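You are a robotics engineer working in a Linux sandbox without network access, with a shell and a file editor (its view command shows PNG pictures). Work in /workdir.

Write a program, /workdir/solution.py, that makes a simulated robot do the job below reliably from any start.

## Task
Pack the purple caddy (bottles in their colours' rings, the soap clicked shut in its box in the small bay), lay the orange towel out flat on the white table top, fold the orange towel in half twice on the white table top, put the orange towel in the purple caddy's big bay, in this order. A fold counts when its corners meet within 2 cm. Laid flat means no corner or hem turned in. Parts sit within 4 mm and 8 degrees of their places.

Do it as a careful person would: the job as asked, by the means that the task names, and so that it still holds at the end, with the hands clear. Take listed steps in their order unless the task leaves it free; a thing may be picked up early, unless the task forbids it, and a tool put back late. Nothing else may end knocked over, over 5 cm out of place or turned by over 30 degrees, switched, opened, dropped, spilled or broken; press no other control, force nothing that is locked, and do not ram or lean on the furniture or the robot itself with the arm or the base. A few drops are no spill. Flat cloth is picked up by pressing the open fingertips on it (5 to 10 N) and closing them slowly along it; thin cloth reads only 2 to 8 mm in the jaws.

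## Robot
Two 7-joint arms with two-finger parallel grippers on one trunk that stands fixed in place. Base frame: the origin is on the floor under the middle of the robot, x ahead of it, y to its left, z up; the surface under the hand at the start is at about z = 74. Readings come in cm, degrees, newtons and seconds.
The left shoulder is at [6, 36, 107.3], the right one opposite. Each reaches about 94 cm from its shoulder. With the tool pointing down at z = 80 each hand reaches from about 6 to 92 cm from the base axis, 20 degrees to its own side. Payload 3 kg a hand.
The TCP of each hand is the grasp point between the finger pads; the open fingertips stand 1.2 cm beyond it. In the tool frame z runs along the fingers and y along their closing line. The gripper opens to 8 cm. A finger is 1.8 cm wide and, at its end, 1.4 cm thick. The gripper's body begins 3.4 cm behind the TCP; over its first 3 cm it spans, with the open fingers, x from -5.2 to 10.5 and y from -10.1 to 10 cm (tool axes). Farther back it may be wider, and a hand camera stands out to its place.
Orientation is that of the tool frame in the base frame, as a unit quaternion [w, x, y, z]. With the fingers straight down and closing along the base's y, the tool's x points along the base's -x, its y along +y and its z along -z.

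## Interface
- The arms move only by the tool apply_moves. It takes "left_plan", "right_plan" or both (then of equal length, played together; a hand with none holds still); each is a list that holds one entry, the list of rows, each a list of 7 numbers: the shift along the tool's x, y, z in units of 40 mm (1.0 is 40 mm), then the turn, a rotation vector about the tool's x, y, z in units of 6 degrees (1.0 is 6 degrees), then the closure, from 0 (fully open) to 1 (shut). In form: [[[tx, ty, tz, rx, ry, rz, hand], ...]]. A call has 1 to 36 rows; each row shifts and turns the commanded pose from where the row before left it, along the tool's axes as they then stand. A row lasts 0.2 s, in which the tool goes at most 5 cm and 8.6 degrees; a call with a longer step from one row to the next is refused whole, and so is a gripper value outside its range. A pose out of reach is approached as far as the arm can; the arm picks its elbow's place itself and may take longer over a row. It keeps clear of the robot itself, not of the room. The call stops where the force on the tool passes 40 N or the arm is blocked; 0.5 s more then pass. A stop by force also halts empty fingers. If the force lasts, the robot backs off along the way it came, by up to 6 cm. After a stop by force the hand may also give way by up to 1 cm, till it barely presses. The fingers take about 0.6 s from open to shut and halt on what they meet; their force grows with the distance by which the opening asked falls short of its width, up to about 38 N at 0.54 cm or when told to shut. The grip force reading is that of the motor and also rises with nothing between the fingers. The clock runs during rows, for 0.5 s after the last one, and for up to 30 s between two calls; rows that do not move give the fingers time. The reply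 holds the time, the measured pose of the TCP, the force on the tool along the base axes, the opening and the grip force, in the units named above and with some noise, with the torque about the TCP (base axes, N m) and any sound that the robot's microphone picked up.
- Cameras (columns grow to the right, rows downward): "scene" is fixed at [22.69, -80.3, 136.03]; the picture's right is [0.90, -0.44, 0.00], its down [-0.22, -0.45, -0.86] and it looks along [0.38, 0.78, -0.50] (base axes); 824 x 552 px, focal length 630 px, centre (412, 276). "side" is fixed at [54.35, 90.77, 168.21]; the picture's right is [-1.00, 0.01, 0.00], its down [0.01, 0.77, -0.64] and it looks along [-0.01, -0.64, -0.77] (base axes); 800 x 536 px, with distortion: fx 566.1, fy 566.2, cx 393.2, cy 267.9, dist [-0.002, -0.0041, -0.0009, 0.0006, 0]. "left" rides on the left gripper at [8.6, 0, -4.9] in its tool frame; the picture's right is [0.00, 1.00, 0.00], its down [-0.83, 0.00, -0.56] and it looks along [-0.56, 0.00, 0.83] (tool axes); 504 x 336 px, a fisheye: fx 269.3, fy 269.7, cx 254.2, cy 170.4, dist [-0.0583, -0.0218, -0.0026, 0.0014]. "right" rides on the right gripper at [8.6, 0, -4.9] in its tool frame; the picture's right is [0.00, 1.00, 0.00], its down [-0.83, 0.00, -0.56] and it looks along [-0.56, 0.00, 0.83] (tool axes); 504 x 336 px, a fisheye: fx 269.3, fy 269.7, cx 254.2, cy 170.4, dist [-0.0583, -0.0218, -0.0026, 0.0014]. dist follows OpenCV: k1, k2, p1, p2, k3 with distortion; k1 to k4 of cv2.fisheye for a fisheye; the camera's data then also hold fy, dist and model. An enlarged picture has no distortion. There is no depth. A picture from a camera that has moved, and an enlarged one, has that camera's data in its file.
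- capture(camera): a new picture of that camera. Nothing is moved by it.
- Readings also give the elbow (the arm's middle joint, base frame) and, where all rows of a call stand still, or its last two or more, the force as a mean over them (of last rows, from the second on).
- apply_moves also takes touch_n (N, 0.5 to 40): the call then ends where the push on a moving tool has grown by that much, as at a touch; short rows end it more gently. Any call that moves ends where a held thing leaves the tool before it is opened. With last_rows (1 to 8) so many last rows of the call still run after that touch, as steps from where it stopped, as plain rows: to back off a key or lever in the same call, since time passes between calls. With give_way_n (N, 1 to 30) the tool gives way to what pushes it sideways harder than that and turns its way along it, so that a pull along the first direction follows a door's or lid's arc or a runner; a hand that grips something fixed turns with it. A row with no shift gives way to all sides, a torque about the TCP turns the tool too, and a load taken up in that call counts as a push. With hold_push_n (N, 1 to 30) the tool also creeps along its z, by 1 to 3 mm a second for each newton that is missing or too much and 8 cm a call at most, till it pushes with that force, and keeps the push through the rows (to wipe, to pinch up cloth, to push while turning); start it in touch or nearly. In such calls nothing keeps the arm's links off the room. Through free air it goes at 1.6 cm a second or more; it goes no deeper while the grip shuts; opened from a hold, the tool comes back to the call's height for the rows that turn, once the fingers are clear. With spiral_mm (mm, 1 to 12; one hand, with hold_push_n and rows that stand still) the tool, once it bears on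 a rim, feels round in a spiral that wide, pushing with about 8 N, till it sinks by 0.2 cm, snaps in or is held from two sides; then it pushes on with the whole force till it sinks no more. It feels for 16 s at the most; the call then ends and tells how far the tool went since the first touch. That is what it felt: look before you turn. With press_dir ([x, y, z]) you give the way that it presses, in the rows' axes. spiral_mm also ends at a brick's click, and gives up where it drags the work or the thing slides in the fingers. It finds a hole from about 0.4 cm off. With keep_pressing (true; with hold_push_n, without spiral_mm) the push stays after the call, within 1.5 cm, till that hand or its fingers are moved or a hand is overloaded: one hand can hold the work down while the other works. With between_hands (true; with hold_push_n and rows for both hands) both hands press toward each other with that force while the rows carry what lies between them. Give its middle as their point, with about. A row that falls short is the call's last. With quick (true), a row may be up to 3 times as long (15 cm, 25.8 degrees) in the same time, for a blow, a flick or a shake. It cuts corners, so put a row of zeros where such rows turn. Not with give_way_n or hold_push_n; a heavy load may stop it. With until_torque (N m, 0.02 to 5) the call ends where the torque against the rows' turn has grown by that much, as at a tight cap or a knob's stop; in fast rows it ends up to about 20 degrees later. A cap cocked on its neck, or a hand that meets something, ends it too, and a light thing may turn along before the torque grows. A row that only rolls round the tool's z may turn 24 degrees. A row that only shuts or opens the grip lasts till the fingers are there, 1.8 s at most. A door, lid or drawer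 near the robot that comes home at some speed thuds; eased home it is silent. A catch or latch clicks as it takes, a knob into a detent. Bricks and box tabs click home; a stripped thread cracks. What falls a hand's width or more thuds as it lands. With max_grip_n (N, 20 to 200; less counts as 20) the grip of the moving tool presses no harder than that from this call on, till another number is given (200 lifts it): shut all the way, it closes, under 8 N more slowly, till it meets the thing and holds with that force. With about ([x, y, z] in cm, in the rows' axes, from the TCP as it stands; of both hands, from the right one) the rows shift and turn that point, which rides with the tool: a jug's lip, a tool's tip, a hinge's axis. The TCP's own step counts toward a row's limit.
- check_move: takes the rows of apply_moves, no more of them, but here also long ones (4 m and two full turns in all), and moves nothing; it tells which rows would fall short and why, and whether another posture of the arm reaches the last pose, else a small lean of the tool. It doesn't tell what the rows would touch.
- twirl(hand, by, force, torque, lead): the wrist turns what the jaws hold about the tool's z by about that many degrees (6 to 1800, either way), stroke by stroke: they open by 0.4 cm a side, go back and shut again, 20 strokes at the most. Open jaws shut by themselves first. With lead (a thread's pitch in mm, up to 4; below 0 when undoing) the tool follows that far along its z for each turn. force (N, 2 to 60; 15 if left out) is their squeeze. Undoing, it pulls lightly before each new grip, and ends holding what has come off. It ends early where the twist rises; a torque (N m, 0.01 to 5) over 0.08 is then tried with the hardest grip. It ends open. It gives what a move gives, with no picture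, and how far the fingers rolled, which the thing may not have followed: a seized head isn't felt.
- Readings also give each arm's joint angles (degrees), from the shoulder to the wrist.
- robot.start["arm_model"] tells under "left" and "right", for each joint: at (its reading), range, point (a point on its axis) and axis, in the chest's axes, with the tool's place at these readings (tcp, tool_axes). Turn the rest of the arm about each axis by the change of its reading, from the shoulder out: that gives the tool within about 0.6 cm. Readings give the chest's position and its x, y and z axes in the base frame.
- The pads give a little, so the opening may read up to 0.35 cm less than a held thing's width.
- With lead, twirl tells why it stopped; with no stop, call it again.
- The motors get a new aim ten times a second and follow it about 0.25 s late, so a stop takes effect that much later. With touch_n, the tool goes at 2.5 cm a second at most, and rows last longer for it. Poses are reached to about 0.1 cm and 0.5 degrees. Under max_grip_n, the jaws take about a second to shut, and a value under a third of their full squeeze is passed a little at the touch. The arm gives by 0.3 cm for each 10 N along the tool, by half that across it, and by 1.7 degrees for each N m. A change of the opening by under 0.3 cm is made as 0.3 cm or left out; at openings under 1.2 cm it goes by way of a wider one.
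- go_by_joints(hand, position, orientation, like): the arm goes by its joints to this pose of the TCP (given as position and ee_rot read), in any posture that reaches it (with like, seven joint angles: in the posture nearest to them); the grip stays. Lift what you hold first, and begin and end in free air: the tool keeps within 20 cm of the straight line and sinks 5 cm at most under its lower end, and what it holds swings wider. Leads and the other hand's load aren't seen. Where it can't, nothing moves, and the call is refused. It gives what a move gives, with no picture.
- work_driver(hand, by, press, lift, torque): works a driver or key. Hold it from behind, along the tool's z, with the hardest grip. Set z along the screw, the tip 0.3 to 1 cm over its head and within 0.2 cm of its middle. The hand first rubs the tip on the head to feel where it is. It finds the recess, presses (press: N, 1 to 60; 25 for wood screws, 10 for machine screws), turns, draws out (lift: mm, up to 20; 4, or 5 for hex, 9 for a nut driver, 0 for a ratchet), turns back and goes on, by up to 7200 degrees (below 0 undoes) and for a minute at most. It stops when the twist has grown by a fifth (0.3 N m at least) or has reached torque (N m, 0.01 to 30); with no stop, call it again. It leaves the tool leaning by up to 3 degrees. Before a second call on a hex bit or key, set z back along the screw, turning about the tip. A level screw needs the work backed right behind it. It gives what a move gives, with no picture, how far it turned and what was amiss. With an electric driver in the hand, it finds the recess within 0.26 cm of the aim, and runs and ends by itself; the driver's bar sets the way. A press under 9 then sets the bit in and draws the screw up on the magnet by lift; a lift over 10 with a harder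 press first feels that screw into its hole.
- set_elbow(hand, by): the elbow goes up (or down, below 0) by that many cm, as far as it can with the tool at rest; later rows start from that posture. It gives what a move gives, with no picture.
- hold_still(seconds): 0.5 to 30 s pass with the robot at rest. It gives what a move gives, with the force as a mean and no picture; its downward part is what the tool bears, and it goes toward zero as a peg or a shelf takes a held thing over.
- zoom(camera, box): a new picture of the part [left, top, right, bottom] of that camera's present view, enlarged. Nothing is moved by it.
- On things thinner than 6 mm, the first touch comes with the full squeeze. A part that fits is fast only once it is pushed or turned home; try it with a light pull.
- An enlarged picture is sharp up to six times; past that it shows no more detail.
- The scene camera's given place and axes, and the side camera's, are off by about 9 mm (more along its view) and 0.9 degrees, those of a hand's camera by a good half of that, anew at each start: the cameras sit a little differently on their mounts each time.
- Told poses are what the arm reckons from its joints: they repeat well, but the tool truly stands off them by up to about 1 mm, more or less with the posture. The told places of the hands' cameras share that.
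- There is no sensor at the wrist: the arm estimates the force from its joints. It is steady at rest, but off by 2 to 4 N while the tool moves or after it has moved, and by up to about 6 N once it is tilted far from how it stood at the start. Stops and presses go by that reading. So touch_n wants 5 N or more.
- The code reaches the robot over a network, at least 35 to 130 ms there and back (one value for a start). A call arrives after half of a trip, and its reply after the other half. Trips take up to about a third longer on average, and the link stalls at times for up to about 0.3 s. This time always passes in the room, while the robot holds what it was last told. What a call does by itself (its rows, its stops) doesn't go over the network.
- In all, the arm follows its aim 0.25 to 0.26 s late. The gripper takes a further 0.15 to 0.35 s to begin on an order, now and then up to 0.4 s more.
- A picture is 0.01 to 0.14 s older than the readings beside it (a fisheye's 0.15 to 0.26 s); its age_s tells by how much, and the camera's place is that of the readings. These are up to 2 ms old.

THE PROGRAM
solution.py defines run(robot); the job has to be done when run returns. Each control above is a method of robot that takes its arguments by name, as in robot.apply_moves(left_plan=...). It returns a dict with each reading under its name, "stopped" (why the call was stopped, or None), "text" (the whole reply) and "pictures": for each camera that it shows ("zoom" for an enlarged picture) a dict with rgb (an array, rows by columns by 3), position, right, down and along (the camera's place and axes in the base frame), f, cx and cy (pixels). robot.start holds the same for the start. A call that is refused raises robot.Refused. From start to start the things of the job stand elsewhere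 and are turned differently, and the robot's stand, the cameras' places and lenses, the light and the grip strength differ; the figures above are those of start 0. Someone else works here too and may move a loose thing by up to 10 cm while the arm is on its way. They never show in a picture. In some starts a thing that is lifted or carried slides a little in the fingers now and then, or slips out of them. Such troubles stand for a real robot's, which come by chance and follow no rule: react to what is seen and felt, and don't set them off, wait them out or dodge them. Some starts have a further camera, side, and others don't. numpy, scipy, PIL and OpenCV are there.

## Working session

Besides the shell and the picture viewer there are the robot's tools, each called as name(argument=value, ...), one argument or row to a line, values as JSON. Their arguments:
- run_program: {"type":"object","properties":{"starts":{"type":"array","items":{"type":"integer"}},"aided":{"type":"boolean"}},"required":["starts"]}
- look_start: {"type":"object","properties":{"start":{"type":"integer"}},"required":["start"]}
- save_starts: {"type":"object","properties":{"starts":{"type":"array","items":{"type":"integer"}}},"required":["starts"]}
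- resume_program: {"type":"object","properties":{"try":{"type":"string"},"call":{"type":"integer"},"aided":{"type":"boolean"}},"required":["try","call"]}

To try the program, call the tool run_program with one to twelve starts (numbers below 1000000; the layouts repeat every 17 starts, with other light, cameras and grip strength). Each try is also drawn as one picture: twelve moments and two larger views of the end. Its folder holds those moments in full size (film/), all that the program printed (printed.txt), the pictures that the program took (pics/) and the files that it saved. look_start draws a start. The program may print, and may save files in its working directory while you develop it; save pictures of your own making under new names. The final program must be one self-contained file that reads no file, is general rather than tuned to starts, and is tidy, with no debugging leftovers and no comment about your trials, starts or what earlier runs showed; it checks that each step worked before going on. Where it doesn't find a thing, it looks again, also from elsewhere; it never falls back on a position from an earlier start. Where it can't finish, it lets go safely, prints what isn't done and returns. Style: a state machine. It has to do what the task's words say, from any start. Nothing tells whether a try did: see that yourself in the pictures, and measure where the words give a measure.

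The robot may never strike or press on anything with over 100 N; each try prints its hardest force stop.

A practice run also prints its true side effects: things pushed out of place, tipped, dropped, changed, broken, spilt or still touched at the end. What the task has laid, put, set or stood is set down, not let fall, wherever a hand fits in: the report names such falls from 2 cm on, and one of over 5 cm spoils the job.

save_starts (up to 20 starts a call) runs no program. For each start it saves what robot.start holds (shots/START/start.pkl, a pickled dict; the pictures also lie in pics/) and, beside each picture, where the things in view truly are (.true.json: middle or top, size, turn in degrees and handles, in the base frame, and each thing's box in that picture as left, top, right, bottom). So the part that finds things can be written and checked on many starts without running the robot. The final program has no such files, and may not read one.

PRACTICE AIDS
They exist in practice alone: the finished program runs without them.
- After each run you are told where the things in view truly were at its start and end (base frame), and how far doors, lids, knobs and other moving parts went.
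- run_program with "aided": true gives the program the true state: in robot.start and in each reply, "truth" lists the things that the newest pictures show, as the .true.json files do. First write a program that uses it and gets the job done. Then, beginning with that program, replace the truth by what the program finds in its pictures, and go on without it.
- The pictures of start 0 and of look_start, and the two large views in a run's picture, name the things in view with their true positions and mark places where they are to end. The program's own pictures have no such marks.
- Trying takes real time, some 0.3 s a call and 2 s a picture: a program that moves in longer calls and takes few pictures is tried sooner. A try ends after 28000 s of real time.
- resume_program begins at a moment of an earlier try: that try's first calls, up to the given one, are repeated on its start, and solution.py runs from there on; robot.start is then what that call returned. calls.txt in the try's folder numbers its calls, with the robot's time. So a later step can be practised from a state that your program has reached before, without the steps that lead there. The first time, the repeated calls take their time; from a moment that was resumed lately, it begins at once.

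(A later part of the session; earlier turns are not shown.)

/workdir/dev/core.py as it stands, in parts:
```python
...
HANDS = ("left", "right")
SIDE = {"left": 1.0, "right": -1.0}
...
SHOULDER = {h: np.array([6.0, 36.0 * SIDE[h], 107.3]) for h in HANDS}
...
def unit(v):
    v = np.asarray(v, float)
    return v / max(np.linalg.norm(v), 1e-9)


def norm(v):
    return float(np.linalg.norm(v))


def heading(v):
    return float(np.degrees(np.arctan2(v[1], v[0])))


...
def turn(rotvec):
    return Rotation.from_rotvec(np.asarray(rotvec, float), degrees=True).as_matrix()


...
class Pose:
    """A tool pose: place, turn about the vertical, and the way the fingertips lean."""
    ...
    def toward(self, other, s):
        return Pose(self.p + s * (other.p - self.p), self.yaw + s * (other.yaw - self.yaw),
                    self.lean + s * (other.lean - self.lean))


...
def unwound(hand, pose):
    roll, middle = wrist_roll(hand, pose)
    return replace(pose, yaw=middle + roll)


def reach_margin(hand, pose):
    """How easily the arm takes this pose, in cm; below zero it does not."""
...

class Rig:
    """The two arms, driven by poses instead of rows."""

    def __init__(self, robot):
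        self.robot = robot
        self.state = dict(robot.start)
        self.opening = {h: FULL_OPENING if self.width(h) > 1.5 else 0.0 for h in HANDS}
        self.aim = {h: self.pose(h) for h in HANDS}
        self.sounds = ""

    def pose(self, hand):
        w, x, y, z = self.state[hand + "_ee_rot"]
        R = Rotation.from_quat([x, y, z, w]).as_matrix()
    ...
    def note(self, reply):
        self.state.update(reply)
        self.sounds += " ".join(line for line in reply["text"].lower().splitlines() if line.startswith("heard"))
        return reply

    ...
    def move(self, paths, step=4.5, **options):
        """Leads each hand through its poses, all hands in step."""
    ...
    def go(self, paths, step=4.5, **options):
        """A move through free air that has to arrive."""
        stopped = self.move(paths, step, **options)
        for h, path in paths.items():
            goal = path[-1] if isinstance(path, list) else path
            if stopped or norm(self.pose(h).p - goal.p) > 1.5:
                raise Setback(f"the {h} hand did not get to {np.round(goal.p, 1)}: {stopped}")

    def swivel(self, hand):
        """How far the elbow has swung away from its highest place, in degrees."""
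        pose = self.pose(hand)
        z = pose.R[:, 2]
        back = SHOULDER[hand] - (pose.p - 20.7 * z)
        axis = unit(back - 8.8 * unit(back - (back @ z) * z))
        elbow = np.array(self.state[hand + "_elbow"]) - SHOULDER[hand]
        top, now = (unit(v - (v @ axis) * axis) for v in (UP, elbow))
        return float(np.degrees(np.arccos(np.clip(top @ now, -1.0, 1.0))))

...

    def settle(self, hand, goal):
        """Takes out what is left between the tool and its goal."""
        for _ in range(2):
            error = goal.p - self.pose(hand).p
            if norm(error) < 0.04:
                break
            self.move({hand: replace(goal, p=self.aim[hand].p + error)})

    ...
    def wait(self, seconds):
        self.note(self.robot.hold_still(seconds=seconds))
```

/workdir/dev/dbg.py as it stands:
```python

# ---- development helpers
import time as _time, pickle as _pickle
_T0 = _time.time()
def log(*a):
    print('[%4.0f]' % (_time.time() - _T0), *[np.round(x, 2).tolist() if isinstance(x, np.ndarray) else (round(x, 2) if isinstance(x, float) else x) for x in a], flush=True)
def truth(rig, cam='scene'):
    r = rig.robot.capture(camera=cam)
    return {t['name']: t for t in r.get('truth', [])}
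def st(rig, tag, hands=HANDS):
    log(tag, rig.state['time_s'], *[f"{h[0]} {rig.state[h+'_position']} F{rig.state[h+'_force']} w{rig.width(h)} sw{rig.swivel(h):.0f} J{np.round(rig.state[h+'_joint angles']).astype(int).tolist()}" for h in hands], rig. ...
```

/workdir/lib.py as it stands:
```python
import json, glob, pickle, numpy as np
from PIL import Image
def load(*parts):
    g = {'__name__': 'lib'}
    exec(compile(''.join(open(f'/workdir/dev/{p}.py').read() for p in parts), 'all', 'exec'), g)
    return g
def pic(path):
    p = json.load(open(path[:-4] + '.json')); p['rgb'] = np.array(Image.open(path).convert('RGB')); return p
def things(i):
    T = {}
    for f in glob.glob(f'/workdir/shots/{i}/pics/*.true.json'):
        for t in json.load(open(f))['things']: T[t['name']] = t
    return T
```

resume_program(
  try="014_start0",
  call=234,
  aided=true,
)

```text
start 0: the program crashed; ended at 442 s after 3 calls; force stops 0; side effects: none; picture: runs/015_start0/film.png
truly, at the start (base frame, cm): soap box middle [48.9, 44.8, 75.8], turned 101.0 degrees; soap bar middle [59.1, 49.7, 75.7], turned 12.0 degrees; shampoo bottle middle [39.5, 53.9, 79.5], turned -143.0 degrees; rinse bottle middle [40.2, 32.2, 79.5], turned 154.0 degrees; soap box lid middle [60.2, 36.6, 75.3], turned 179.0 degrees; orange towel middle [62.9, 10.8, 76.5], its own corners [[58.4, 23.5, 75.6], [63.6, 11.7, 74.3], [70.8, -1.9, 74.3], [59.1, 18.1, 79.2]], 24% lying open; white table top top [68.5, 12.5, 74.0], turned -90.0 degrees; purple caddy's big bay top [61.4, -20.0, 74.5], turned -90.0 degrees; bath caddy middle [58.0, -20.0, 76.9], turned -90.0 degrees
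truly, at the end (base frame, cm): soap box middle [41.4, -14.2, 76.3], turned 88.0 degrees; shampoo bottle middle [41.6, -22.3, 80.0], turned 125.0 degrees; rinse bottle middle [41.1, -28.5, 80.0], turned -29.0 degrees; soap box lid middle [41.5, -14.3, 79.0], turned 88.0 degrees; orange towel middle [46.9, 25.5, 74.7], its own corners [[41.1, 2.7, 74.3], [39.4, 3.6, 75.8], [39.8, 47.9, 74.6], [41.9, 48.5, 74.3]], 51% lying open; white table top top [68.5, 12.5, 74.0], turned -90.0 degrees; purple caddy's big bay top [61.3, -21.1, 74.5], turned -92.0 degrees; bath caddy middle [57.9, -21.0, 76.9], turned -92.0 degrees
truly, parts that move: floor fan vanes turns from 0 (shut) to 180 (open) degrees: 0 at the start, 0 to 0 on the way, 0 at the end
[  69] start 439.7 l [37.97, 45.29, 92.54] F[-0.6, 0.2, -0.3] w2.48 sw12 J[-164, 16, 132, 156, -156, -10, 34] r [37.13, 6.59, 93.47] F[1.4, -1.5, -2.7] w2.48 sw2 J[55, 5, 2, 138, -54, 31, 13]  None
Traceback (most recent call last):
  File "solution.py", line 447, in run
    rig.go({h: P[h].at_height(92) for h in HANDS})
    ~~~~~~^^^^^^^^^^^^^^^^^^^^^^^^^^^^^^^^^^^^^^^^
  File "solution.py", line 193, in go
    raise Setback(f"the {h} hand did not get to {np.round(goal.p, 1)}: {stopped}")
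<run_path>.Setback: the left hand did not get to [44. 45. 92.]: None
```

```bash
cd /workdir
cat dev/core.py dev/view.py dev/dbg.py dev/x_cloth.py - > solution.py <<'EOF'

def run(robot):
    import pickle
    rig = Rig(robot); rec = []
    def P(h, x, y, z, yaw, lx=0, ly=0):
        s = SIDE[h]
        return Pose(np.array([x, y * s, z], float), yaw * s, np.array([lx, ly * s], float))
    way = [(50, 36, 103, 0), (70, 36, 103, 0), (45, 36, 103, 0), (45, 36, 103, -90), (70, 30, 95, -90), (50, 30, 92, -90, 20, 0), (50, 30, 92, -90), (50, 20, 110, 0, -20, 0),
           (65, 25, 125, 0), (45, 40, 105, 0), (45, 40, 105, 60), (70, 20, 100, 0, 0, -20), (70, 20, 100, 0, 0, 20), (50, 36, 103, 0)]
    rig.go({h: P(h, *way[0]) for h in HANDS})
    for a, b in zip(way, way[1:]):
        for s in np.linspace(0, 1, 5)[1:]:
            r = rig.move({h: P(h, *a).toward(P(h, *b), s) for h in HANDS})
            rec.append({k: v for k, v in rig.state.items() if k not in ('pictures', 'arm_model', 'truth')})
        st(rig, str(b))
    rig.wait(3); st(rig, 'wait')
    pickle.dump(rec, open('rec.pkl', 'wb'))
    print(robot.check_move(left_plan=[[[0, 0, 0, 0, 0, 0, 0], [-12, 0, 0, 0, 0, 0, 0]]]))
    q = P('left', 60, 30, 100, -30); x, y, z, w = Rotation.from_matrix(q.R).as_quat()
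    r = rig.note(robot.go_by_joints(hand='left', position=q.p.tolist(), orientation=[w, x, y, z], like=[6, 0, 0, 120, 0, 60, -20])); print(r['text']); st(rig, 'gbj')
EOF
```

```text
(no output)
```

run_program(
  starts=[10],
  aided=true,
)

```text
start 10: the program ran to its end; ended at 66 s after 56 calls; force stops 19, the hardest at 51 N; side effects: fan was pushed out of place; fan is still touched; picture: runs/016_start10/film.png
truly, at the start (base frame, cm): soap box middle [36.3, 16.4, 75.8], turned 89.0 degrees; soap bar middle [48.9, 10.4, 75.7], turned -120.0 degrees; shampoo bottle middle [27.6, 19.6, 79.5], turned 165.0 degrees; rinse bottle middle [61.0, 9.2, 79.5], turned -73.0 degrees; soap box lid middle [33.1, 4.7, 75.3], turned -167.0 degrees; orange towel middle [50.8, -20.5, 76.6], its own corners [[43.9, -11.3, 74.8], [51.8, -19.5, 74.3], [60.9, -31.7, 74.3], [45.8, -13.0, 78.8]], 22% lying open; white table top top [58.5, -17.5, 74.0], turned -90.0 degrees; purple caddy's big bay top [51.4, -50.0, 74.5], turned -90.0 degrees; bath caddy middle [48.0, -50.0, 76.9], turned -90.0 degrees; floor fan vanes middle [58.8, 51.9, 99.0], turned to 0.0 degrees (shut 0.0, open 180.0)
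truly, at the end (base frame, cm): soap box middle [36.3, 16.4, 75.8], turned 89.0 degrees; soap bar middle [48.9, 10.4, 75.7], turned -120.0 degrees; shampoo bottle middle [27.6, 19.6, 79.5], turned 165.0 degrees; rinse bottle middle [61.0, 9.2, 79.5], turned -73.0 degrees; soap box lid middle [33.1, 4.7, 75.3], turned -167.0 degrees; orange towel middle [50.8, -20.5, 76.6], its own corners [[43.9, -11.3, 74.8], [51.8, -19.5, 74.3], [60.9, -31.7, 74.3], [45.8, -13.0, 78.8]], 22% lying open; white table top top [58.5, -17.5, 74.0], turned -90.0 degrees; purple caddy's big bay top [51.4, -50.0, 74.5], turned -90.0 degrees; floor fan vanes middle [50.9, 40.4, 99.0], turned to 3.5 degrees (shut 0.0, open 180.0); bath caddy middle [48.0, -50.0, 76.9], turned -90.0 degrees
truly, parts that move: floor fan vanes turns from 0 (shut) to 180 (open) degrees: 0 at the start, -2.8 to 3.5 on the way, 3.5 at the end
cm and 0.0 degrees; no clear posture reaches the last pose from here)', 'truth': [{'name': 'soap box', 'centre': [36.3, 16.4, 75.8], 'size': [8.2, 5.0, 3.6], 'yaw': 89.0, 'tilt': 0, 'foot_top_z': [74.0, 77.6]}, {'name': 'soap bar', 'centre': [48.9, 10.4, 75.7], 'size': [6.6, 3.6, 3.4], 'yaw': -120.0, 'tilt': 0, 'foot_top_z': [74.0, 77.4]}, {'name': 'shampoo bottle', 'centre': [27.6, 19.6, 79.5], 'size': [4.0, 4.0, 11.0], 'yaw': 165.0, 'tilt': 0, 'foot_top_z': [74.0, 85.0]}, {'name': 'rinse bottle', 'centre': [61.0, 9.2, 79.5], 'size': [4.0, 4.0, 11.0], 'yaw': -73.0, 'tilt': 0, 'foot_top_z': [74.0, 85.0]}, {'name': 'soap box lid', 'centre': [33.1, 4.7, 75.3], 'size': [8.9, 5.7, 2.6], 'yaw': -167.0, 'tilt': 0, 'foot_top_z': [74.0, 76.6]}, {'name': 'orange towel', 'centre': [50.8, -20.5, 76.6], 'corners': [[43.9, -11.3, 74.8], [49.0, -31.2, 74.3], [60.9, -31.7, 74.3], [55.4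, -10.4, 75.3]], 'top_z': 81.1, 'own_corners': [[43.9, -11.3, 74.8], [51.8, -19.5, 74.3], [60.9, -31.7, 74.3], [45.8, -13.0, 78.8]], 'lies_open': 0.22}, {'name': 'white table top', 'top': [58.5, -17.5, 74.0], 'size': [92.0, 69.0], 'yaw': -90.0}, {'name': "purple caddy's big bay", 'top': [51.4, -50.0, 74.5], 'size': [22.2, 32.4], 'yaw': -90.0}, {'name': 'floor fan vanes', 'centre': [41.2, 45.6, 99.6], 'moves': 'turns', 'axis': [0.45, -0.89, 0.09], 'pivot': [42.4, 43.2, 99.8], 'now': 3.1, 'shut_open': [0.0, 180.0]}, {'name': 'bath caddy', 'centre': [48.0, -50.0, 76.9], 'size': [23.0, 40.0, 5.8], 'yaw': -90.0, 'tilt': 0, 'foot_top_z': [74.0, 79.8]}], 'pictures': {}}
time_s: 66.2
left_position: [60.06, 29.8, 100.2]
left_ee_rot: [-0.005, 0.255, 0.967, -0.001]
left_force: [2.5, -4.7, 3.3]
left_ft_torque: [0.25, 0.64, 0.42]
left_gripper_width: 8.0
left_gripper_force: 0.0
left_joint angles: [6.5, 4.2, 0.1, 124.0, -0.1, 52.4, -22.9]
left_elbow: [16.5, 34.79, 138.22]
right_position: [49.87, -36.1, 102.93]
right_ee_rot: [0.001, 0.002, 1.0, -0.001]
right_force: [0.2, 1.2, -2.0]
right_ft_torque: [-0.01, -0.01, 0.07]
right_gripper_width: 8.0
right_gripper_force: 0.0
right_joint angles: [13.5, -16.2, -13.3, 142.5, -4.7, 53.3, 3.7]
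right_elbow: [5.41, -38.08, 139.88]
chest position: [-0.01, 0.05, 107.31]
chest axes: [[1.0, -0.0004, 0.0002], [0.0004, 1.0, -0.0002], [-0.0002, 0.0002, 1.0]]
stops so far: 23, the hardest at 51 N
[  52] gbj 66.2 l [60.06, 29.8, 100.2] F[2.5, -4.7, 3.3] w8.0 sw0 J[6, 4, 0, 124, 0, 52, -23] r [49.87, -36.1, 102.93] F[0.2, 1.2, -2.0] w8.0 sw4 J[14, -16, -13, 142, -5, 53, 4]  None
```

```bash
cd /workdir; python - <<'EOF'
import pickle,numpy as np
from lib import *
for i in range(17):
    T=things(i); c=np.array(T['bath caddy']['centre']); s=pickle.load(open(f'shots/{i}/start.pkl','rb'))
    f=T.get('floor fan vanes'); print(i,c[:2], f and (np.round(f['centre']-c,1), f['axis'], np.round(f['pivot']-c,1)), s['left_position'], s['right_position'], [k for k in T if k not in ('soap box','soap bar','shampoo bottle','rinse bottle','soap box lid','orange towel','white table top',"purple caddy's big bay",'bath caddy','floor fan vanes')], list(s['pictures']))
EOF
cat dev/core.py dev/view.py dev/dbg.py dev/x_cloth.py - > solution.py <<'EOF'

def run(robot):
    import pickle
    rig = Rig(robot); rec = []
    def P(h, x, y, z, yaw, lx=0, ly=0):
        s = SIDE[h]
        return Pose(np.array([x, y * s, z], float), yaw * s, np.array([lx, ly * s], float))
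    way = [(50, 36, 103, 0), (70, 36, 103, 0), (45, 36, 103, 0), (45, 36, 103, -90), (70, 30, 95, -90), (50, 30, 92, -90, 20, 0), (50, 30, 92, -90), (50, 20, 110, 0, -20, 0),
           (65, 25, 125, 0), (45, 40, 105, 0), (45, 40, 105, 60), (70, 20, 100, 0, 0, -20), (70, 20, 100, 0, 0, 20), (50, 36, 103, 0)]
    H = ['right']
    rig.go({h: P(h, *way[0]) for h in H})
    rec.append({k: v for k, v in rig.state.items() if k not in ('pictures', 'truth')})
    for a, b in zip(way, way[1:]):
        for s in np.linspace(0, 1, 5)[1:]:
            rig.go({h: P(h, *a).toward(P(h, *b), s) for h in H})
            rec.append({k: v for k, v in rig.state.items() if k not in ('pictures', 'arm_model', 'truth')})
        st(rig, str(b), H)
    rig.wait(3); st(rig, 'wait', H)
    pickle.dump(rec, open('rec.pkl', 'wb'))
    print(robot.check_move(right_plan=[[[0, 0, 0, 0, 0, 0, 0], [-12, 0, 0, 0, 0, 0, 0]]])['text'])
EOF
```

```text
0 [ 58. -20.] None [41.58, 46.13, 103.33] [53.94, -0.32, 103.11] [] ['scene', 'right', 'left', 'side']
1 [ 58. -40.] (array([ 10.8, 101.9,  22.1]), [0.87, -0.5, 0.0], array([ 13.1, 100.5,  22.1])) [56.57, 20.02, 101.63] [65.59, -23.22, 102.34] [] ['scene', 'right', 'left', 'side']
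2 [ 53. -35.] (array([ 10.8, 101.8,  22.1]), [0.87, -0.5, 0.0], array([ 13.1, 100.5,  22.1])) [52.77, 27.69, 107.11] [64.38, -16.16, 98.48] [] ['scene', 'right', 'left', 'side']
3 [ 73. -45.] None [56.82, 15.63, 99.79] [55.51, -35.89, 102.29] [] ['scene', 'right', 'left', 'side']
4 [ 58. -40.] (array([ 10.8, 101.9,  22.1]), [0.87, -0.5, 0.0], array([ 13.1, 100.5,  22.1])) [59.41, 19.92, 107.73] [55.91, -30.72, 99.78] [] ['scene', 'right', 'left', 'side']
5 [ 58. -40.] (array([ 10.8, 101.8,  22.1]), [0.87, -0.5, 0.0], array([ 13.1, 100.5,  22.1])) [64.59, 26.56, 108.41] [51.98, -19.5, 102.16] [] ['scene', 'right', 'left', 'side']
6 [ 68. -30.] None [46.0, 28.11, 105.56] [59.83, -20.33, 109.3] [] ['scene', 'right', 'left', 'side']
7 [ 63. -25.] None [50.43, 34.41, 104.63] [57.8, -13.58, 100.67] [] ['scene', 'right', 'left', 'side']
8 [ 63. -35.] (array([ 10.8, 101.9,  22.1]), [0.87, -0.5, 0.0], array([ 13.1, 100.5,  22.1])) [54.16, 32.8, 105.39] [56.19, -14.06, 101.77] [] ['scene', 'right', 'left', 'side']
9 [ 58. -25.] (array([ 10.8, 101.9,  22.1]), [0.87, -0.5, 0.0], array([ 13.1, 100.5,  22.1])) [54.29, 39.19, 106.58] [51.4, -11.8, 109.37] [] ['scene', 'right', 'left', 'side']
10 [ 48. -50.] (array([ 10.8, 101.9,  22.1]), [0.87, -0.5, 0.0], array([ 13.1, 100.5,  22.1])) [63.95, 16.5, 102.33] [47.26, -29.5, 99.43] [] ['scene', 'right', 'left', 'side']
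11 [ 53. -35.] (array([ 10.8, 101.8,  22.1]), [0.87, -0.5, 0.0], array([ 13.1, 100.5,  22.1])) [51.21, 27.8, 106.56] [60.31, -28.41, 98.96] [] ['scene', 'right', 'left', 'side']
12 [ 63. -35.] (array([ 10.8, 101.8,  22.1]), [0.87, -0.5, 0.0], array([ 13.1, 100.5,  22.1])) [58.07, 30.32, 105.2] [53.54, -22.37, 108.54] [] ['scene', 'right', 'left', 'side']
13 [ 58. -40.] (array([ 10.8, 101.9,  22.1]), [0.87, -0.5, 0.0], array([ 13.1, 100.5,  22.1])) [54.71, 23.51, 105.45] [57.9, -18.75, 109.34] [] ['scene', 'right', 'left', 'side']
14 [ 53. -30.] (array([ 10.8, 101.9,  22.1]), [0.87, -0.5, 0.0], array([ 13.1, 100.5,  22.1])) [56.63, 34.31, 104.59] [54.98, -13.23, 99.72] [] ['scene', 'right', 'left', 'side']
15 [ 48. -40.] (array([ 10.8, 101.8,  22.1]), [0.87, -0.5, 0.0], array([ 13.1, 100.5,  22.1])) [62.52, 30.95, 106.77] [52.62, -18.34, 108.21] [] ['scene', 'right', 'left', 'side']
16 [ 53. -35.] (array([ 10.8, 101.9,  22.1]), [0.87, -0.5, 0.0], array([ 13.1, 100.5,  22.1])) [58.66, 23.97, 107.9] [60.25, -24.1, 105.2] [] ['scene', 'right', 'left', 'side']
```

run_program(
  starts=[0],
  aided=true,
)

```text
start 0: the program ran to its end; ended at 63 s after 55 calls; force stops 0; side effects: none; picture: runs/017_start0/film.png
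truly, at the start (base frame, cm): soap box middle [48.9, 44.8, 75.8], turned 101.0 degrees; soap bar middle [59.1, 49.7, 75.7], turned 12.0 degrees; shampoo bottle middle [39.5, 53.9, 79.5], turned -143.0 degrees; rinse bottle middle [40.2, 32.2, 79.5], turned 154.0 degrees; soap box lid middle [60.2, 36.6, 75.3], turned 179.0 degrees; orange towel middle [62.9, 10.8, 76.5], its own corners [[58.4, 23.5, 75.6], [63.6, 11.7, 74.3], [70.8, -1.9, 74.3], [59.1, 18.1, 79.2]], 24% lying open; white table top top [68.5, 12.5, 74.0], turned -90.0 degrees; purple caddy's big bay top [61.4, -20.0, 74.5], turned -90.0 degrees; bath caddy middle [58.0, -20.0, 76.9], turned -90.0 degrees
truly, at the end (base frame, cm): soap box middle [48.9, 44.8, 75.8], turned 101.0 degrees; soap bar middle [59.1, 49.7, 75.7], turned 12.0 degrees; shampoo bottle middle [39.5, 53.9, 79.5], turned -143.0 degrees; rinse bottle middle [40.2, 32.2, 79.5], turned 154.0 degrees; soap box lid middle [60.2, 36.6, 75.3], turned 179.0 degrees; orange towel middle [62.9, 10.8, 76.5], its own corners [[58.4, 23.5, 75.6], [63.6, 11.7, 74.3], [70.8, -1.9, 74.3], [59.1, 18.1, 79.2]], 24% lying open; white table top top [68.5, 12.5, 74.0], turned -90.0 degrees; purple caddy's big bay top [61.4, -20.0, 74.5], turned -90.0 degrees; bath caddy middle [58.0, -20.0, 76.9], turned -90.0 degrees
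[   4] (70, 36, 103, 0) 6.3 r [69.97, -36.01, 103.07] F[-1.8, 2.6, 0.2] w8.0 sw5 J[11, 18, -13, 101, 4, 62, -3]  None
[   8] (45, 36, 103, 0) 12.2 r [45.12, -35.91, 103.06] F[0.4, -1.1, 1.0] w8.0 sw6 J[14, -25, -13, 150, -7, 55, 6]  None
[  11] (45, 36, 103, -90) 17.9 r [45.02, -35.95, 103.02] F[-0.2, 1.3, -0.4] w8.0 sw14 J[28, -28, -28, 150, -15, 56, -78]  None
[  17] (70, 30, 95, -90) 22.1 r [69.95, -30.0, 95.11] F[0.3, 0.1, 0.9] w8.0 sw14 J[30, 26, -28, 104, 15, 53, -94]  None
[  20] (50, 30, 92, -90, 20, 0) 26.1 r [49.97, -30.03, 92.05] F[0.9, 0.5, -0.9] w8.0 sw4 J[32, -6, -29, 159, -31, 7, -58]  None
[  22] (50, 30, 92, -90) 29.4 r [49.96, -29.99, 91.98] F[-0.1, 0.0, 1.4] w8.0 sw2 J[42, -4, -34, 148, -3, 35, -80]  None
[  26] (50, 20, 110, 0, -20, 0) 34.5 r [49.96, -19.93, 110.05] F[0.3, 0.0, 0.7] w8.0 sw1 J[44, -3, -26, 115, 5, 87, 17]  None
[  29] (65, 25, 125, 0) 38.8 r [64.91, -24.95, 124.98] F[-1.0, 0.3, -0.4] w8.0 sw6 J[36, 10, -29, 81, 5, 91, 8]  None
[  32] (45, 40, 105, 0) 43.0 r [44.95, -39.94, 104.92] F[1.1, 0.7, 0.7] w8.0 sw19 J[30, -31, -34, 148, -19, 60, 10]  None
[  35] (45, 40, 105, 60) 47.0 r [45.0, -40.01, 105.04] F[0.9, -0.2, -0.5] w8.0 sw12 J[18, -28, -23, 148, -12, 59, 64]  None
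[  38] (70, 20, 100, 0, 0, -20) 51.3 r [69.98, -19.99, 99.99] F[-1.6, -0.6, -0.9] w8.0 sw12 J[30, 23, -23, 100, 34, 60, -10]  None
[  40] (70, 20, 100, 0, 0, 20) 55.4 r [69.95, -20.08, 100.03] F[0.9, -0.1, 0.7] w8.0 sw16 J[46, 31, -33, 92, -3, 67, 17]  None
[  43] (50, 36, 103, 0) 59.7 r [49.96, -35.93, 103.01] F[1.4, 0.9, 0.9] w8.0 sw15 J[43, -21, -41, 142, -17, 55, 13]  None
[  45] wait 63.3 r [49.94, -35.96, 103.03] F[1.2, 1.0, 1.5] w8.0 sw15 J[43, -21, -41, 142, -17, 56, 13]  None
right hand would fall short: row 2 (row 2: the arm is stretched; short by 13.2 cm and 0.0 degrees; no clear posture reaches the last pose from here)
```

```bash
cd /workdir; cat > /tmp/kin.py <<'EOF'
import pickle, numpy as np
from scipy.spatial.transform import Rotation as Ro
rec = pickle.load(open('/workdir/runs/017_start0/rec.pkl','rb'))
M = rec[0]['arm_model']['right']
ax = np.array(M['axis']); ax/=np.linalg.norm(ax,axis=1,keepdims=True); pt = np.array(M['point']); q0 = np.array(M['at'])
def fk(q):
    R = np.eye(3); t = np.zeros(3); A=[]; P=[]
    for i in range(7):
        a = R@ax[i]; p = R@pt[i]+t; A.append(a); P.append(p)
        D = Ro.from_rotvec(a*np.radians(q[i]-q0[i])).as_matrix(); R = D@R; t = D@(t-p)+p
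    tcp = R@M['tcp']+t; Rt = R@np.array(M['tool_axes']).T
    J = np.vstack([np.cross(A, tcp-np.array(P)).T, np.array(A).T])
    return tcp, Rt, J
def follow(q, q1, W=np.ones(7), n=20):
    p0,R0,_=fk(q); p1,R1,_=fk(q1); rv=Ro.from_matrix(R1@R0.T).as_rotvec()
    q=q.copy()
    for s in list(np.linspace(0,1,n+1)[1:])+[1,1]:
        p,R,J=fk(q); e=np.r_[p0+s*(p1-p0)-p, Ro.from_matrix(Ro.from_rotvec(rv*s).as_matrix()@R0@R.T).as_rotvec()]
        q+=np.degrees(W*(np.linalg.pinv(J*W)@e))
    return q
if __name__=='__main__':
  Q=np.array([r['right_joint angles'] for r in rec])
  for a,b in zip(Q,Q[1:]):
    q=follow(a,b); n=np.linalg.svd(fk(b)[2])[2][-1]; n*=np.sign(n[0])
    print(np.round(b).astype(int), 'd', np.round(b-a,1), 'res %.2f'%((b-q)@n), np.round(n,2), 'n.q %.1f'%(n@(b-np.array([0,0,0,90,0,73,45]))))
EOF
python /tmp/kin.py
```

```text
[ 13  -7 -13 133  -2  54   2] d [ 0.4  8.9 -0.3 -9.1  2.1  0.6 -1.4] res -0.34 [ 0.71 -0.02 -0.69 -0.   -0.11  0.    0.08] n.q 15.1
[ 13   1 -13 123   0  56   0] d [-0.1  8.4 -0.2 -9.7  2.3  1.5 -1.9] res -0.19 [ 0.71  0.   -0.71 -0.    0.02  0.   -0.01] n.q 19.3
[ 12  10 -13 113   2  58  -2] d [ -0.8   8.4   0.2 -10.8   2.2   2.5  -1.4] res -0.32 [ 0.68  0.03 -0.71 -0.    0.14  0.   -0.1 ] n.q 22.8
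[ 11  18 -13 101   4  62  -3] d [ -1.1   8.6   0.4 -12.    1.9   3.7  -1.1] res -0.12 [ 0.63  0.04 -0.71 -0.    0.26  0.01 -0.16] n.q 25.7
[ 12   7 -13 116   2  57  -1] d [  1.1 -10.9  -0.1  15.   -2.5  -4.7   1.5] res -0.30 [ 0.69  0.02 -0.71 -0.    0.11  0.   -0.08] n.q 21.5
[ 13  -3 -12 128  -1  55   0] d [  0.2 -10.2   0.2  12.6  -2.7  -2.5   1.9] res -0.22 [ 0.71 -0.01 -0.7  -0.   -0.04  0.    0.03] n.q 16.3
[ 12 -14 -12 140  -3  54   3] d [ -0.6 -10.8   0.8  11.6  -2.6  -1.1   2.1] res -0.26 [ 0.69 -0.03 -0.67 -0.   -0.2   0.01  0.16] n.q 10.4
[ 14 -25 -13 150  -7  55   6] d [  1.6 -11.6  -1.5  10.5  -3.5   1.1   2.9] res 4.08 [ 0.64 -0.06 -0.63 -0.01 -0.34  0.03  0.27] n.q 9.3
[ 17 -26 -17 150  -9  55 -15] d [  3.5  -0.6  -3.5   0.1  -2.    0.2 -20.7] res -0.43 [ 0.64 -0.08 -0.62 -0.01 -0.34  0.04  0.27] n.q 8.6
[ 21 -26 -20 150 -11  55 -36] d [  3.7  -0.4  -3.7  -0.1  -2.    0.3 -21.2] res -0.46 [ 0.63 -0.1  -0.62 -0.01 -0.35  0.05  0.28] n.q 7.8
[ 25 -27 -24 150 -13  56 -57] d [  3.8  -0.7  -3.6  -0.1  -2.1   0.4 -20.8] res -0.41 [ 0.63 -0.12 -0.61 -0.02 -0.36  0.07  0.29] n.q 6.7
[ 28 -28 -28 150 -15  56 -78] d [  3.8  -0.8  -3.7  -0.1  -2.3   0.5 -20.7] res -0.41 [ 0.62 -0.15 -0.6  -0.02 -0.37  0.08  0.29] n.q 5.2
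[ 33 -13 -30 141  -9  51 -81] d [ 4.3 14.5 -2.7 -9.   6.5 -5.  -3.5] res -0.27 [ 0.68 -0.09 -0.67 -0.01 -0.23  0.03  0.17] n.q 23.1
[ 34   1 -31 131   0  49 -87] d [  1.8  13.9  -0.7 -10.3   9.   -2.2  -5.3] res -0.46 [ 0.71  0.   -0.71 -0.    0.01  0.   -0.01] n.q 47.5
[ 35  14 -31 118  10  50 -92] d [  0.2  13.6  -0.3 -12.5   9.3   1.3  -5.2] res 2.71 [ 0.65  0.1  -0.69 -0.01  0.25  0.03 -0.17] n.q 70.8
[ 30  26 -28 104  15  53 -94] d [ -4.3  12.1   3.5 -14.2   5.3   3.3  -2. ] res -1.03 [ 0.57  0.14 -0.66 -0.02  0.39  0.07 -0.25] n.q 77.7
[ 34  17 -29 121  11  40 -92] d [  3.9  -9.6  -1.1  16.7  -3.4 -13.3   2.2] res -0.86 [ 0.64  0.1  -0.65 -0.01  0.33  0.04 -0.22] n.q 74.8
[ 37   8 -30 135   6  28 -87] d [  3.   -8.7  -1.3  14.5  -5.6 -12.3   4.6] res -0.77 [ 0.69  0.06 -0.67 -0.    0.22  0.01 -0.16] n.q 67.9
[ 38   0 -32 148  -6  16 -78] d [  1.2  -7.8  -1.5  12.9 -11.7 -11.3   9.5] res -0.69 [ 0.71  0.   -0.71  0.    0.01 -0.   -0.01] n.q 50.5
[ 32  -6 -29 159 -31   7 -58] d [ -6.7  -6.3   2.4  10.6 -25.4  -9.4  20.1] res 0.53 [ 0.63 -0.03 -0.68 -0.03 -0.3   0.04  0.22] n.q 21.9
[ 37  -7 -32 157 -20  14 -67] d [ 5.1 -0.5 -2.6 -1.9 11.6  7.2 -9.6] res -0.19 [ 0.64 -0.04 -0.69 -0.02 -0.27  0.03  0.2 ] n.q 26.4
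[ 40  -6 -33 154 -12  21 -73] d [ 2.7  0.3 -1.3 -2.7  7.3  7.  -5.7] res -0.00 [ 0.66 -0.04 -0.7  -0.01 -0.22  0.02  0.16] n.q 32.5
[ 41  -5 -34 151  -8  28 -77] d [ 1.3  1.2 -0.6 -3.1  4.9  6.8 -3.9] res -0.09 [ 0.68 -0.04 -0.7  -0.   -0.15  0.01  0.11] n.q 39.3
[ 42  -4 -34 148  -3  35 -80] d [ 0.6  1.6 -0.2 -3.4  4.1  6.9 -3.2] res -0.24 [ 0.7  -0.03 -0.71 -0.   -0.09  0.    0.07] n.q 45.2
[ 41  -7 -30 141  -3  50 -54] d [-0.5 -3.1  3.8 -6.4  0.2 14.5 25.8] res -0.74 [ 0.7  -0.05 -0.7  -0.   -0.12  0.    0.09] n.q 41.2
[ 45  -8 -31 134  -2  62 -29] d [ 3.9 -1.  -0.8 -7.4  1.6 12.8 24.7] res 5.44 [ 0.71 -0.06 -0.69 -0.   -0.12  0.    0.09] n.q 46.8
[ 44  -6 -28 125   1  75  -6] d [-0.6  1.1  3.  -8.6  3.  12.3 23.2] res -0.90 [ 0.71 -0.04 -0.69  0.   -0.08 -0.    0.07] n.q 47.6
[ 44  -3 -26 115   5  87  17] d [ -0.4   3.1   2.2 -10.    3.4  12.3  23.6] res -0.87 [ 0.71 -0.02 -0.7   0.   -0.04 -0.    0.03] n.q 48.3
[ 42  -2 -27 108   3  88  16] d [-1.4  1.8 -0.7 -7.2 -1.4  0.9 -1.9] res -0.55 [ 0.71 -0.01 -0.7   0.   -0.02 -0.    0.02] n.q 48.4
[ 41   1 -27 100   3  88  13] d [-1.6  2.5 -0.8 -7.7 -0.5  0.7 -2.3] res -0.58 [ 0.7   0.01 -0.71 -0.    0.01  0.   -0.01] n.q 48.6
[ 39   5 -28  91   3  90  10] d [-2.   4.1 -0.9 -9.4  0.4  1.3 -2.8] res -0.56 [ 0.68  0.03 -0.73 -0.    0.07  0.   -0.05] n.q 49.2
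[ 36  10 -29  81   5  91   8] d [-2.5  4.6 -0.8 -9.8  1.4  0.8 -2.8] res -0.51 [ 0.64  0.06 -0.74 -0.    0.14  0.01 -0.09] n.q 49.8
[ 37  -4 -28 103  -2  80   9] d [  0.9 -13.4   0.6  22.2  -6.6 -10.5   1.5] res -0.51 [ 0.72 -0.03 -0.69 -0.   -0.05  0.    0.04] n.q 45.3
[ 40 -15 -32 121  -8  72  11] d [  2.7 -11.2  -4.   17.2  -6.5  -7.7   1.7] res 6.17 [ 0.72 -0.12 -0.63 -0.01 -0.21  0.03  0.17] n.q 46.7
[ 36 -24 -32 135 -14  66  11] d [-4.5 -8.9  0.  14.5 -5.4 -6.4  0.1] res -0.90 [ 0.67 -0.17 -0.59 -0.02 -0.31  0.07  0.26] n.q 41.4
[ 30 -31 -34 148 -19  60  10] d [-5.7 -7.3 -1.2 12.7 -5.5 -5.6 -1.1] res -0.80 [ 0.61 -0.2  -0.56 -0.03 -0.39  0.12  0.32] n.q 36.8
[ 28 -30 -32 148 -18  60  24] d [-2.1  0.7  1.9  0.1  1.2 -0.3 14.2] res 1.44 [ 0.62 -0.19 -0.57 -0.02 -0.38  0.11  0.31] n.q 38.6
[ 24 -30 -29 148 -16  60  37] d [-3.3  0.9  3.   0.1  2.1 -0.6 13.3] res -0.70 [ 0.63 -0.16 -0.58 -0.02 -0.37  0.09  0.3 ] n.q 38.1
[ 21 -29 -26 148 -14  59  51] d [-3.2  0.8  3.1  0.1  1.9 -0.4 13.5] res -0.65 [ 0.63 -0.14 -0.59 -0.02 -0.36  0.08  0.3 ] n.q 37.5
[ 18 -28 -23 148 -12  59  64] d [-3.3  0.6  3.   0.   1.8 -0.3 13.5] res -0.69 [ 0.64 -0.12 -0.6  -0.02 -0.36  0.07  0.29] n.q 36.6
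[ 27 -16 -26 140  -2  54  48] d [  8.7  12.6  -3.4  -8.6   9.9  -4.3 -16.4] res -0.70 [ 0.68 -0.09 -0.66 -0.   -0.24  0.01  0.19] n.q 37.6
[ 32  -2 -28 129  11  54  28] d [  5.4  13.3  -1.8 -10.9  13.3  -1.  -20.3] res -0.17 [ 0.71 -0.02 -0.7   0.   -0.04 -0.01  0.03] n.q 41.6
[ 32  11 -25 116  24  56   8] d [ -0.5  13.    2.6 -13.   12.6   2.  -19.6] res -0.20 [ 0.67  0.06 -0.71 -0.01  0.17  0.05 -0.11] n.q 46.6
[ 30  23 -23 100  34  60 -10] d [ -1.6  12.7   2.2 -15.1  10.4   4.  -17.5] res 4.10 [ 0.59  0.11 -0.7  -0.03  0.32  0.13 -0.17] n.q 54.6
[ 34  24 -26 100  23  59  -2] d [  4.5   0.6  -2.7  -1.  -10.5  -0.8   7.9] res -0.41 [ 0.59  0.12 -0.69 -0.02  0.34  0.09 -0.2 ] n.q 56.6
[ 39  26 -28  97  14  60   6] d [ 4.2  1.6 -2.7 -2.1 -9.9  1.8  7.4] res -0.42 [ 0.57  0.14 -0.68 -0.02  0.37  0.06 -0.22] n.q 57.9
[ 43  28 -31  95   5  64  12] d [ 4.   2.2 -2.5 -2.5 -8.9  3.   6.3] res -0.41 [ 0.55  0.16 -0.68 -0.01  0.39  0.02 -0.24] n.q 58.3
[ 46  31 -33  92  -3  67  17] d [ 3.5  2.9 -2.3 -2.8 -7.6  3.7  5.1] res -0.34 [ 0.53  0.18 -0.67  0.    0.41 -0.02 -0.25] n.q 58.1
[ 47  18 -35 108  -5  60  16] d [  1.3 -12.9  -1.5  16.4  -2.2  -6.8  -1. ] res -0.66 [ 0.62  0.13 -0.69  0.    0.28 -0.02 -0.19] n.q 60.3
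[ 47   5 -36 122  -8  56  15] d [ -0.4 -12.7  -1.6  13.5  -3.1  -4.4  -0.8] res -0.71 [ 0.69  0.04 -0.71  0.    0.09 -0.01 -0.07] n.q 60.1
[ 44  -8 -38 133 -12  54  14] d [ -2.6 -12.7  -1.3  11.1  -3.6  -1.9  -1.3] res -0.77 [ 0.7  -0.07 -0.69 -0.01 -0.14  0.02  0.1 ] n.q 55.4
[ 43 -21 -41 142 -17  55  13] d [ -1.8 -13.3  -3.5   8.8  -4.8   1.1  -1.1] res 3.63 [ 0.64 -0.19 -0.6  -0.02 -0.34  0.08  0.26] n.q 50.9
```

```bash
cd /workdir; python - <<'EOF'
s = open('dev/core.py').read()
arm = '''
class Arm:
    """The joints of one arm, after the model that the robot gives of itself."""

    def __init__(self, hand, model, chest):
        self.hand, self.rest, self.limits = hand, np.array(model["at"]), np.array(model["range"])
        self.axes = np.array([unit(axis) for axis in model["axis"]])
        self.points = np.array(model["point"] + [model["tcp"]]) + chest
        self.tool = Rotation.from_matrix(np.array(model["tool_axes"]).T).as_matrix()

    def forward(self, joints):
        """The tool's place and axes, and their rates with the joints."""
        R, axes, points = np.eye(3), [], [self.points[0]]
        turns = turn(self.axes * (joints - self.rest)[:, None])
        for axis, step, link in zip(self.axes, turns, np.diff(self.points, axis=0)):
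            axes.append(R @ axis)
            R = R @ step
            points.append(points[-1] + R @ link)
        rates = np.cross(axes, points[-1] - np.array(points[:-1]))
        return points[-1], R @ self.tool, np.hstack([rates / 30.0, axes]).T

    def posture(self, pose):
        """Joint angles for this pose with the elbow up and the arm as little twisted as can be."""
        pose, side = unwound(self.hand, pose), SIDE[self.hand]
        azimuth = heading(pose.p - 20.7 * pose.R[:, 2] - SHOULDER[self.hand])
        joints = np.array([-side * azimuth, 20.0, 0.0, 110.0, 0.0, 50.0, side * (pose.yaw - azimuth)])
        twist = np.diag([0.0, 0.0, 0.01, 0.0, 0.01, 0.0, 0.0])
        for _ in range(25):
            p, R, rates = self.forward(joints)
            error = np.r_[(pose.p - p) / 30.0, Rotation.from_matrix(pose.R @ R.T).as_rotvec()]
            change = np.linalg.lstsq(np.vstack([rates, twist, 0.02 * np.eye(7)]),
                                     np.r_[error, -twist @ np.radians(joints), np.zeros(7)], rcond=None)[0]
            joints = joints + np.degrees(change) * min(1.0, 0.4 / max(abs(change).max(), 1e-9))
        return joints


class Rig:
'''
s = s.replace('\nclass Rig:\n', arm)
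s = s.replace('''        self.sounds = ""

    def pose''', '''        self.sounds = ""
        self.arms = {h: Arm(h, robot.start["arm_model"][h], robot.start["chest position"]) for h in HANDS}

    def pose''')
a = s.index('    def swivel('); b = s.index('    def settle(')
s = s[:a] + '''    def untwist(self, hand, tolerance=20.0):
        """Brings the arm, which winds up on its ways, back to its plain posture. Only in free air."""
        pose = self.aim[hand]
        plain = self.arms[hand].posture(pose)
        if abs(plain - self.state[hand + "_joint angles"]).max() > tolerance:
            x, y, z, w = Rotation.from_matrix(pose.R).as_quat()
            try:
                self.note(self.robot.go_by_joints(hand=hand, position=pose.p.tolist(),
                                                  orientation=[w, x, y, z], like=plain.tolist()))
            except self.robot.Refused as refusal:
                print(f"the {hand} arm keeps its posture: {refusal}")

''' + s[b:]
open('dev/core.py','w').write(s)
d = open('dev/dbg.py').read().replace(" sw{rig.swivel(h):.0f}", ""); open('dev/dbg.py','w').write(d)
EOF
cat > /tmp/t.py <<'EOF'
import sys; sys.path.insert(0,'/workdir')
from lib import *
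import time
g=load('core'); globals().update(g)
s=pickle.load(open('/workdir/shots/0/start.pkl','rb'))
A={h:Arm(h,s['arm_model'][h],s['chest position']) for h in HANDS}
print(A['left'].forward(np.array(s['left_joint angles']))[0], s['left_position'])
for z in (76,92,110):
  for r in (30,35,40,45,50,60,70,76,79,82):
    out=[]
    for lean in ((0,0),(20,0),(0,20)):
        q=Pose(np.array([6+r,36,z]),0,np.array(lean,float)); t=time.time(); j=A['left'].posture(q)
        out.append(f"{np.round(j).astype(int).tolist()} e{norm(A['left'].forward(j)[0]-q.p):.2f} m{reach_margin('left',q):.1f}")
    print(z,r,*out)
print(time.time()-t)
EOF
python /tmp/t.py; grep -n "arm_model" -r runs/017_start0/printed.txt | head -1 | cut -c1-100
```

```text
[ 41.6080619   46.07784599 103.32913015] [41.58, 46.13, 103.33]
76 30 [0, 15, 0, 170, 0, -5, 0] e0.00 m-0.3 [0, 29, 0, 175, 0, -44, 0] e0.00 m-3.1 [25, 16, -25, 161, -71, 14, 71] e0.01 m0.6
76 35 [0, 17, 0, 162, 0, 1, 0] e0.00 m4.3 [0, 27, 0, 168, 0, -35, 0] e0.00 m0.6 [51, 24, -43, 159, -28, 7, 38] e0.01 m5.1
76 40 [0, 21, 0, 153, 0, 6, 0] e0.00 m9.0 [0, 27, 0, 161, 0, -28, 0] e0.00 m4.8 [45, 27, -38, 151, -20, 11, 29] e0.00 m9.8
76 45 [0, 24, 0, 144, 0, 11, 0] e0.00 m13.7 [0, 29, 0, 153, 0, -22, 0] e0.00 m9.2 [37, 29, -31, 142, -19, 16, 27] e0.00 m14.5
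76 50 [0, 28, 0, 135, 0, 17, 0] e0.00 m18.5 [0, 31, 0, 144, 0, -15, 0] e0.00 m13.7 [31, 32, -26, 133, -18, 21, 25] e0.00 m19.2
76 60 [0, 38, 0, 114, 0, 28, 0] e0.00 m18.2 [0, 38, 0, 126, 0, -4, 0] e0.00 m23.1 [22, 41, -19, 112, -15, 31, 20] e0.00 m17.6
76 70 [0, 52, 0, 88, 0, 41, 0] e0.00 m8.4 [0, 48, 0, 103, 0, 9, 0] e0.00 m13.9 [15, 54, -14, 86, -12, 44, 15] e0.00 m7.9
76 76 [0, 63, 0, 65, 0, 52, 0] e0.00 m2.5 [0, 56, 0, 87, 0, 17, 0] e0.00 m8.1 [11, 66, -12, 62, -11, 55, 13] e0.00 m2.0
76 79 [0, 74, 0, 45, 0, 61, 0] e0.00 m-0.5 [0, 61, 0, 76, 0, 22, 0] e0.00 m5.1 [9, 78, -11, 40, -10, 65, 11] e0.00 m-1.0
76 82 [0, 74, 0, 44, 0, 61, 0] e2.79 m-3.5 [0, 68, 0, 64, 0, 29, 0] e0.00 m2.2 [10, 75, -13, 44, -7, 63, 10] e3.23 m-3.9
92 30 [0, -29, 0, 173, 0, 36, 0] e0.00 m-2.1 [0, -35, 0, 186, 0, 9, 0] e0.00 m-9.3 [-4, -27, 13, 171, -22, 40, 25] e0.00 m-1.4
92 35 [0, -18, 0, 164, 0, 34, 0] e0.00 m2.8 [0, -22, 0, 177, 0, 5, 0] e0.00 m-4.3 [-3, -17, 10, 162, -27, 40, 28] e0.00 m3.3
92 40 [0, -10, 0, 156, 0, 34, 0] e0.00 m7.7 [0, -13, 0, 168, 0, 5, 0] e0.00 m0.7 [0, -8, 5, 153, -30, 41, 29] e0.00 m8.2
92 45 [0, -2, 0, 146, 0, 36, 0] e0.00 m12.6 [0, -5, 0, 159, 0, 6, 0] e0.00 m5.7 [5, 0, 0, 144, -30, 42, 29] e0.00 m13.0
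92 50 [0, 5, 0, 137, 0, 38, 0] e0.00 m17.6 [0, 2, 0, 150, 0, 8, 0] e0.00 m10.7 [9, 7, -5, 135, -29, 44, 26] e0.00 m18.0
92 60 [0, 20, 0, 116, 0, 45, 0] e0.00 m19.0 [0, 15, 0, 131, 0, 14, 0] e0.00 m20.7 [14, 21, -10, 114, -22, 49, 20] e0.00 m18.7
92 70 [0, 36, 0, 90, 0, 55, 0] e0.00 m9.1 [0, 29, 0, 108, 0, 23, 0] e0.00 m15.8 [13, 37, -11, 89, -16, 57, 13] e0.00 m8.8
92 76 [0, 48, 0, 68, 0, 64, 0] e0.00 m3.1 [0, 38, 0, 92, 0, 30, 0] e0.00 m9.8 [11, 50, -11, 66, -13, 66, 10] e0.00 m2.8
92 79 [0, 58, 0, 51, 0, 71, 0] e0.00 m0.1 [0, 44, 0, 83, 0, 34, 0] e0.00 m6.8 [9, 60, -10, 48, -11, 74, 8] e0.00 m-0.2
92 82 [0, 63, 0, 41, 0, 75, 0] e1.97 m-2.9 [0, 50, 0, 71, 0, 39, 0] e0.00 m3.8 [9, 64, -12, 41, -9, 76, 6] e2.24 m-3.1
110 30 [0, -48, 0, 156, 0, 72, 0] e0.00 m7.6 [0, -63, 0, 169, 0, 54, 0] e0.00 m0.1 [2, -46, 9, 155, -14, 74, 12] e0.00 m7.5
110 35 [0, -37, 0, 149, 0, 68, 0] e0.00 m11.1 [0, -50, 0, 163, 0, 47, 0] e0.00 m3.4 [1, -36, 8, 149, -16, 70, 13] e0.00 m11.0
110 40 [0, -27, 0, 142, 0, 65, 0] e0.00 m15.0 [0, -38, 0, 156, 0, 42, 0] e0.00 m7.2 [1, -26, 7, 141, -18, 68, 14] e0.00 m14.9
110 45 [0, -18, 0, 134, 0, 64, 0] e0.00 m19.1 [0, -28, 0, 149, 0, 39, 0] e0.00 m11.3 [2, -17, 5, 133, -20, 67, 15] e0.00 m19.0
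110 50 [0, -9, 0, 125, 0, 64, 0] e0.00 m23.1 [0, -19, 0, 141, 0, 38, 0] e0.00 m15.6 [4, -8, 2, 124, -21, 68, 15] e0.00 m23.2
110 60 [0, 8, 0, 104, 0, 68, 0] e0.00 m14.2 [0, -1, 0, 122, 0, 39, 0] e0.00 m21.9 [9, 9, -3, 104, -21, 71, 13] e0.00 m14.3
110 70 [0, 28, 0, 76, 0, 77, 0] e0.00 m5.0 [0, 16, 0, 100, 0, 45, 0] e0.00 m12.6 [11, 29, -8, 76, -17, 78, 8] e0.00 m5.0
110 76 [0, 47, 0, 44, 0, 89, 0] e0.00 m-0.7 [0, 27, 0, 83, 0, 50, 0] e0.00 m6.9 [10, 48, -9, 44, -13, 90, 3] e0.00 m-0.6
110 79 [0, 49, 0, 41, 0, 90, 0] e2.55 m-3.5 [0, 34, 0, 72, 0, 54, 0] e0.00 m4.0 [10, 50, -12, 41, -10, 90, 2] e2.55 m-3.5
110 82 [0, 50, 0, 41, 0, 89, 0] e5.34 m-6.3 [0, 42, 0, 58, 0, 60, 0] e0.00 m1.2 [10, 51, -13, 41, -9, 89, 2] e5.36 m-6.3
0.013092756271362305
```

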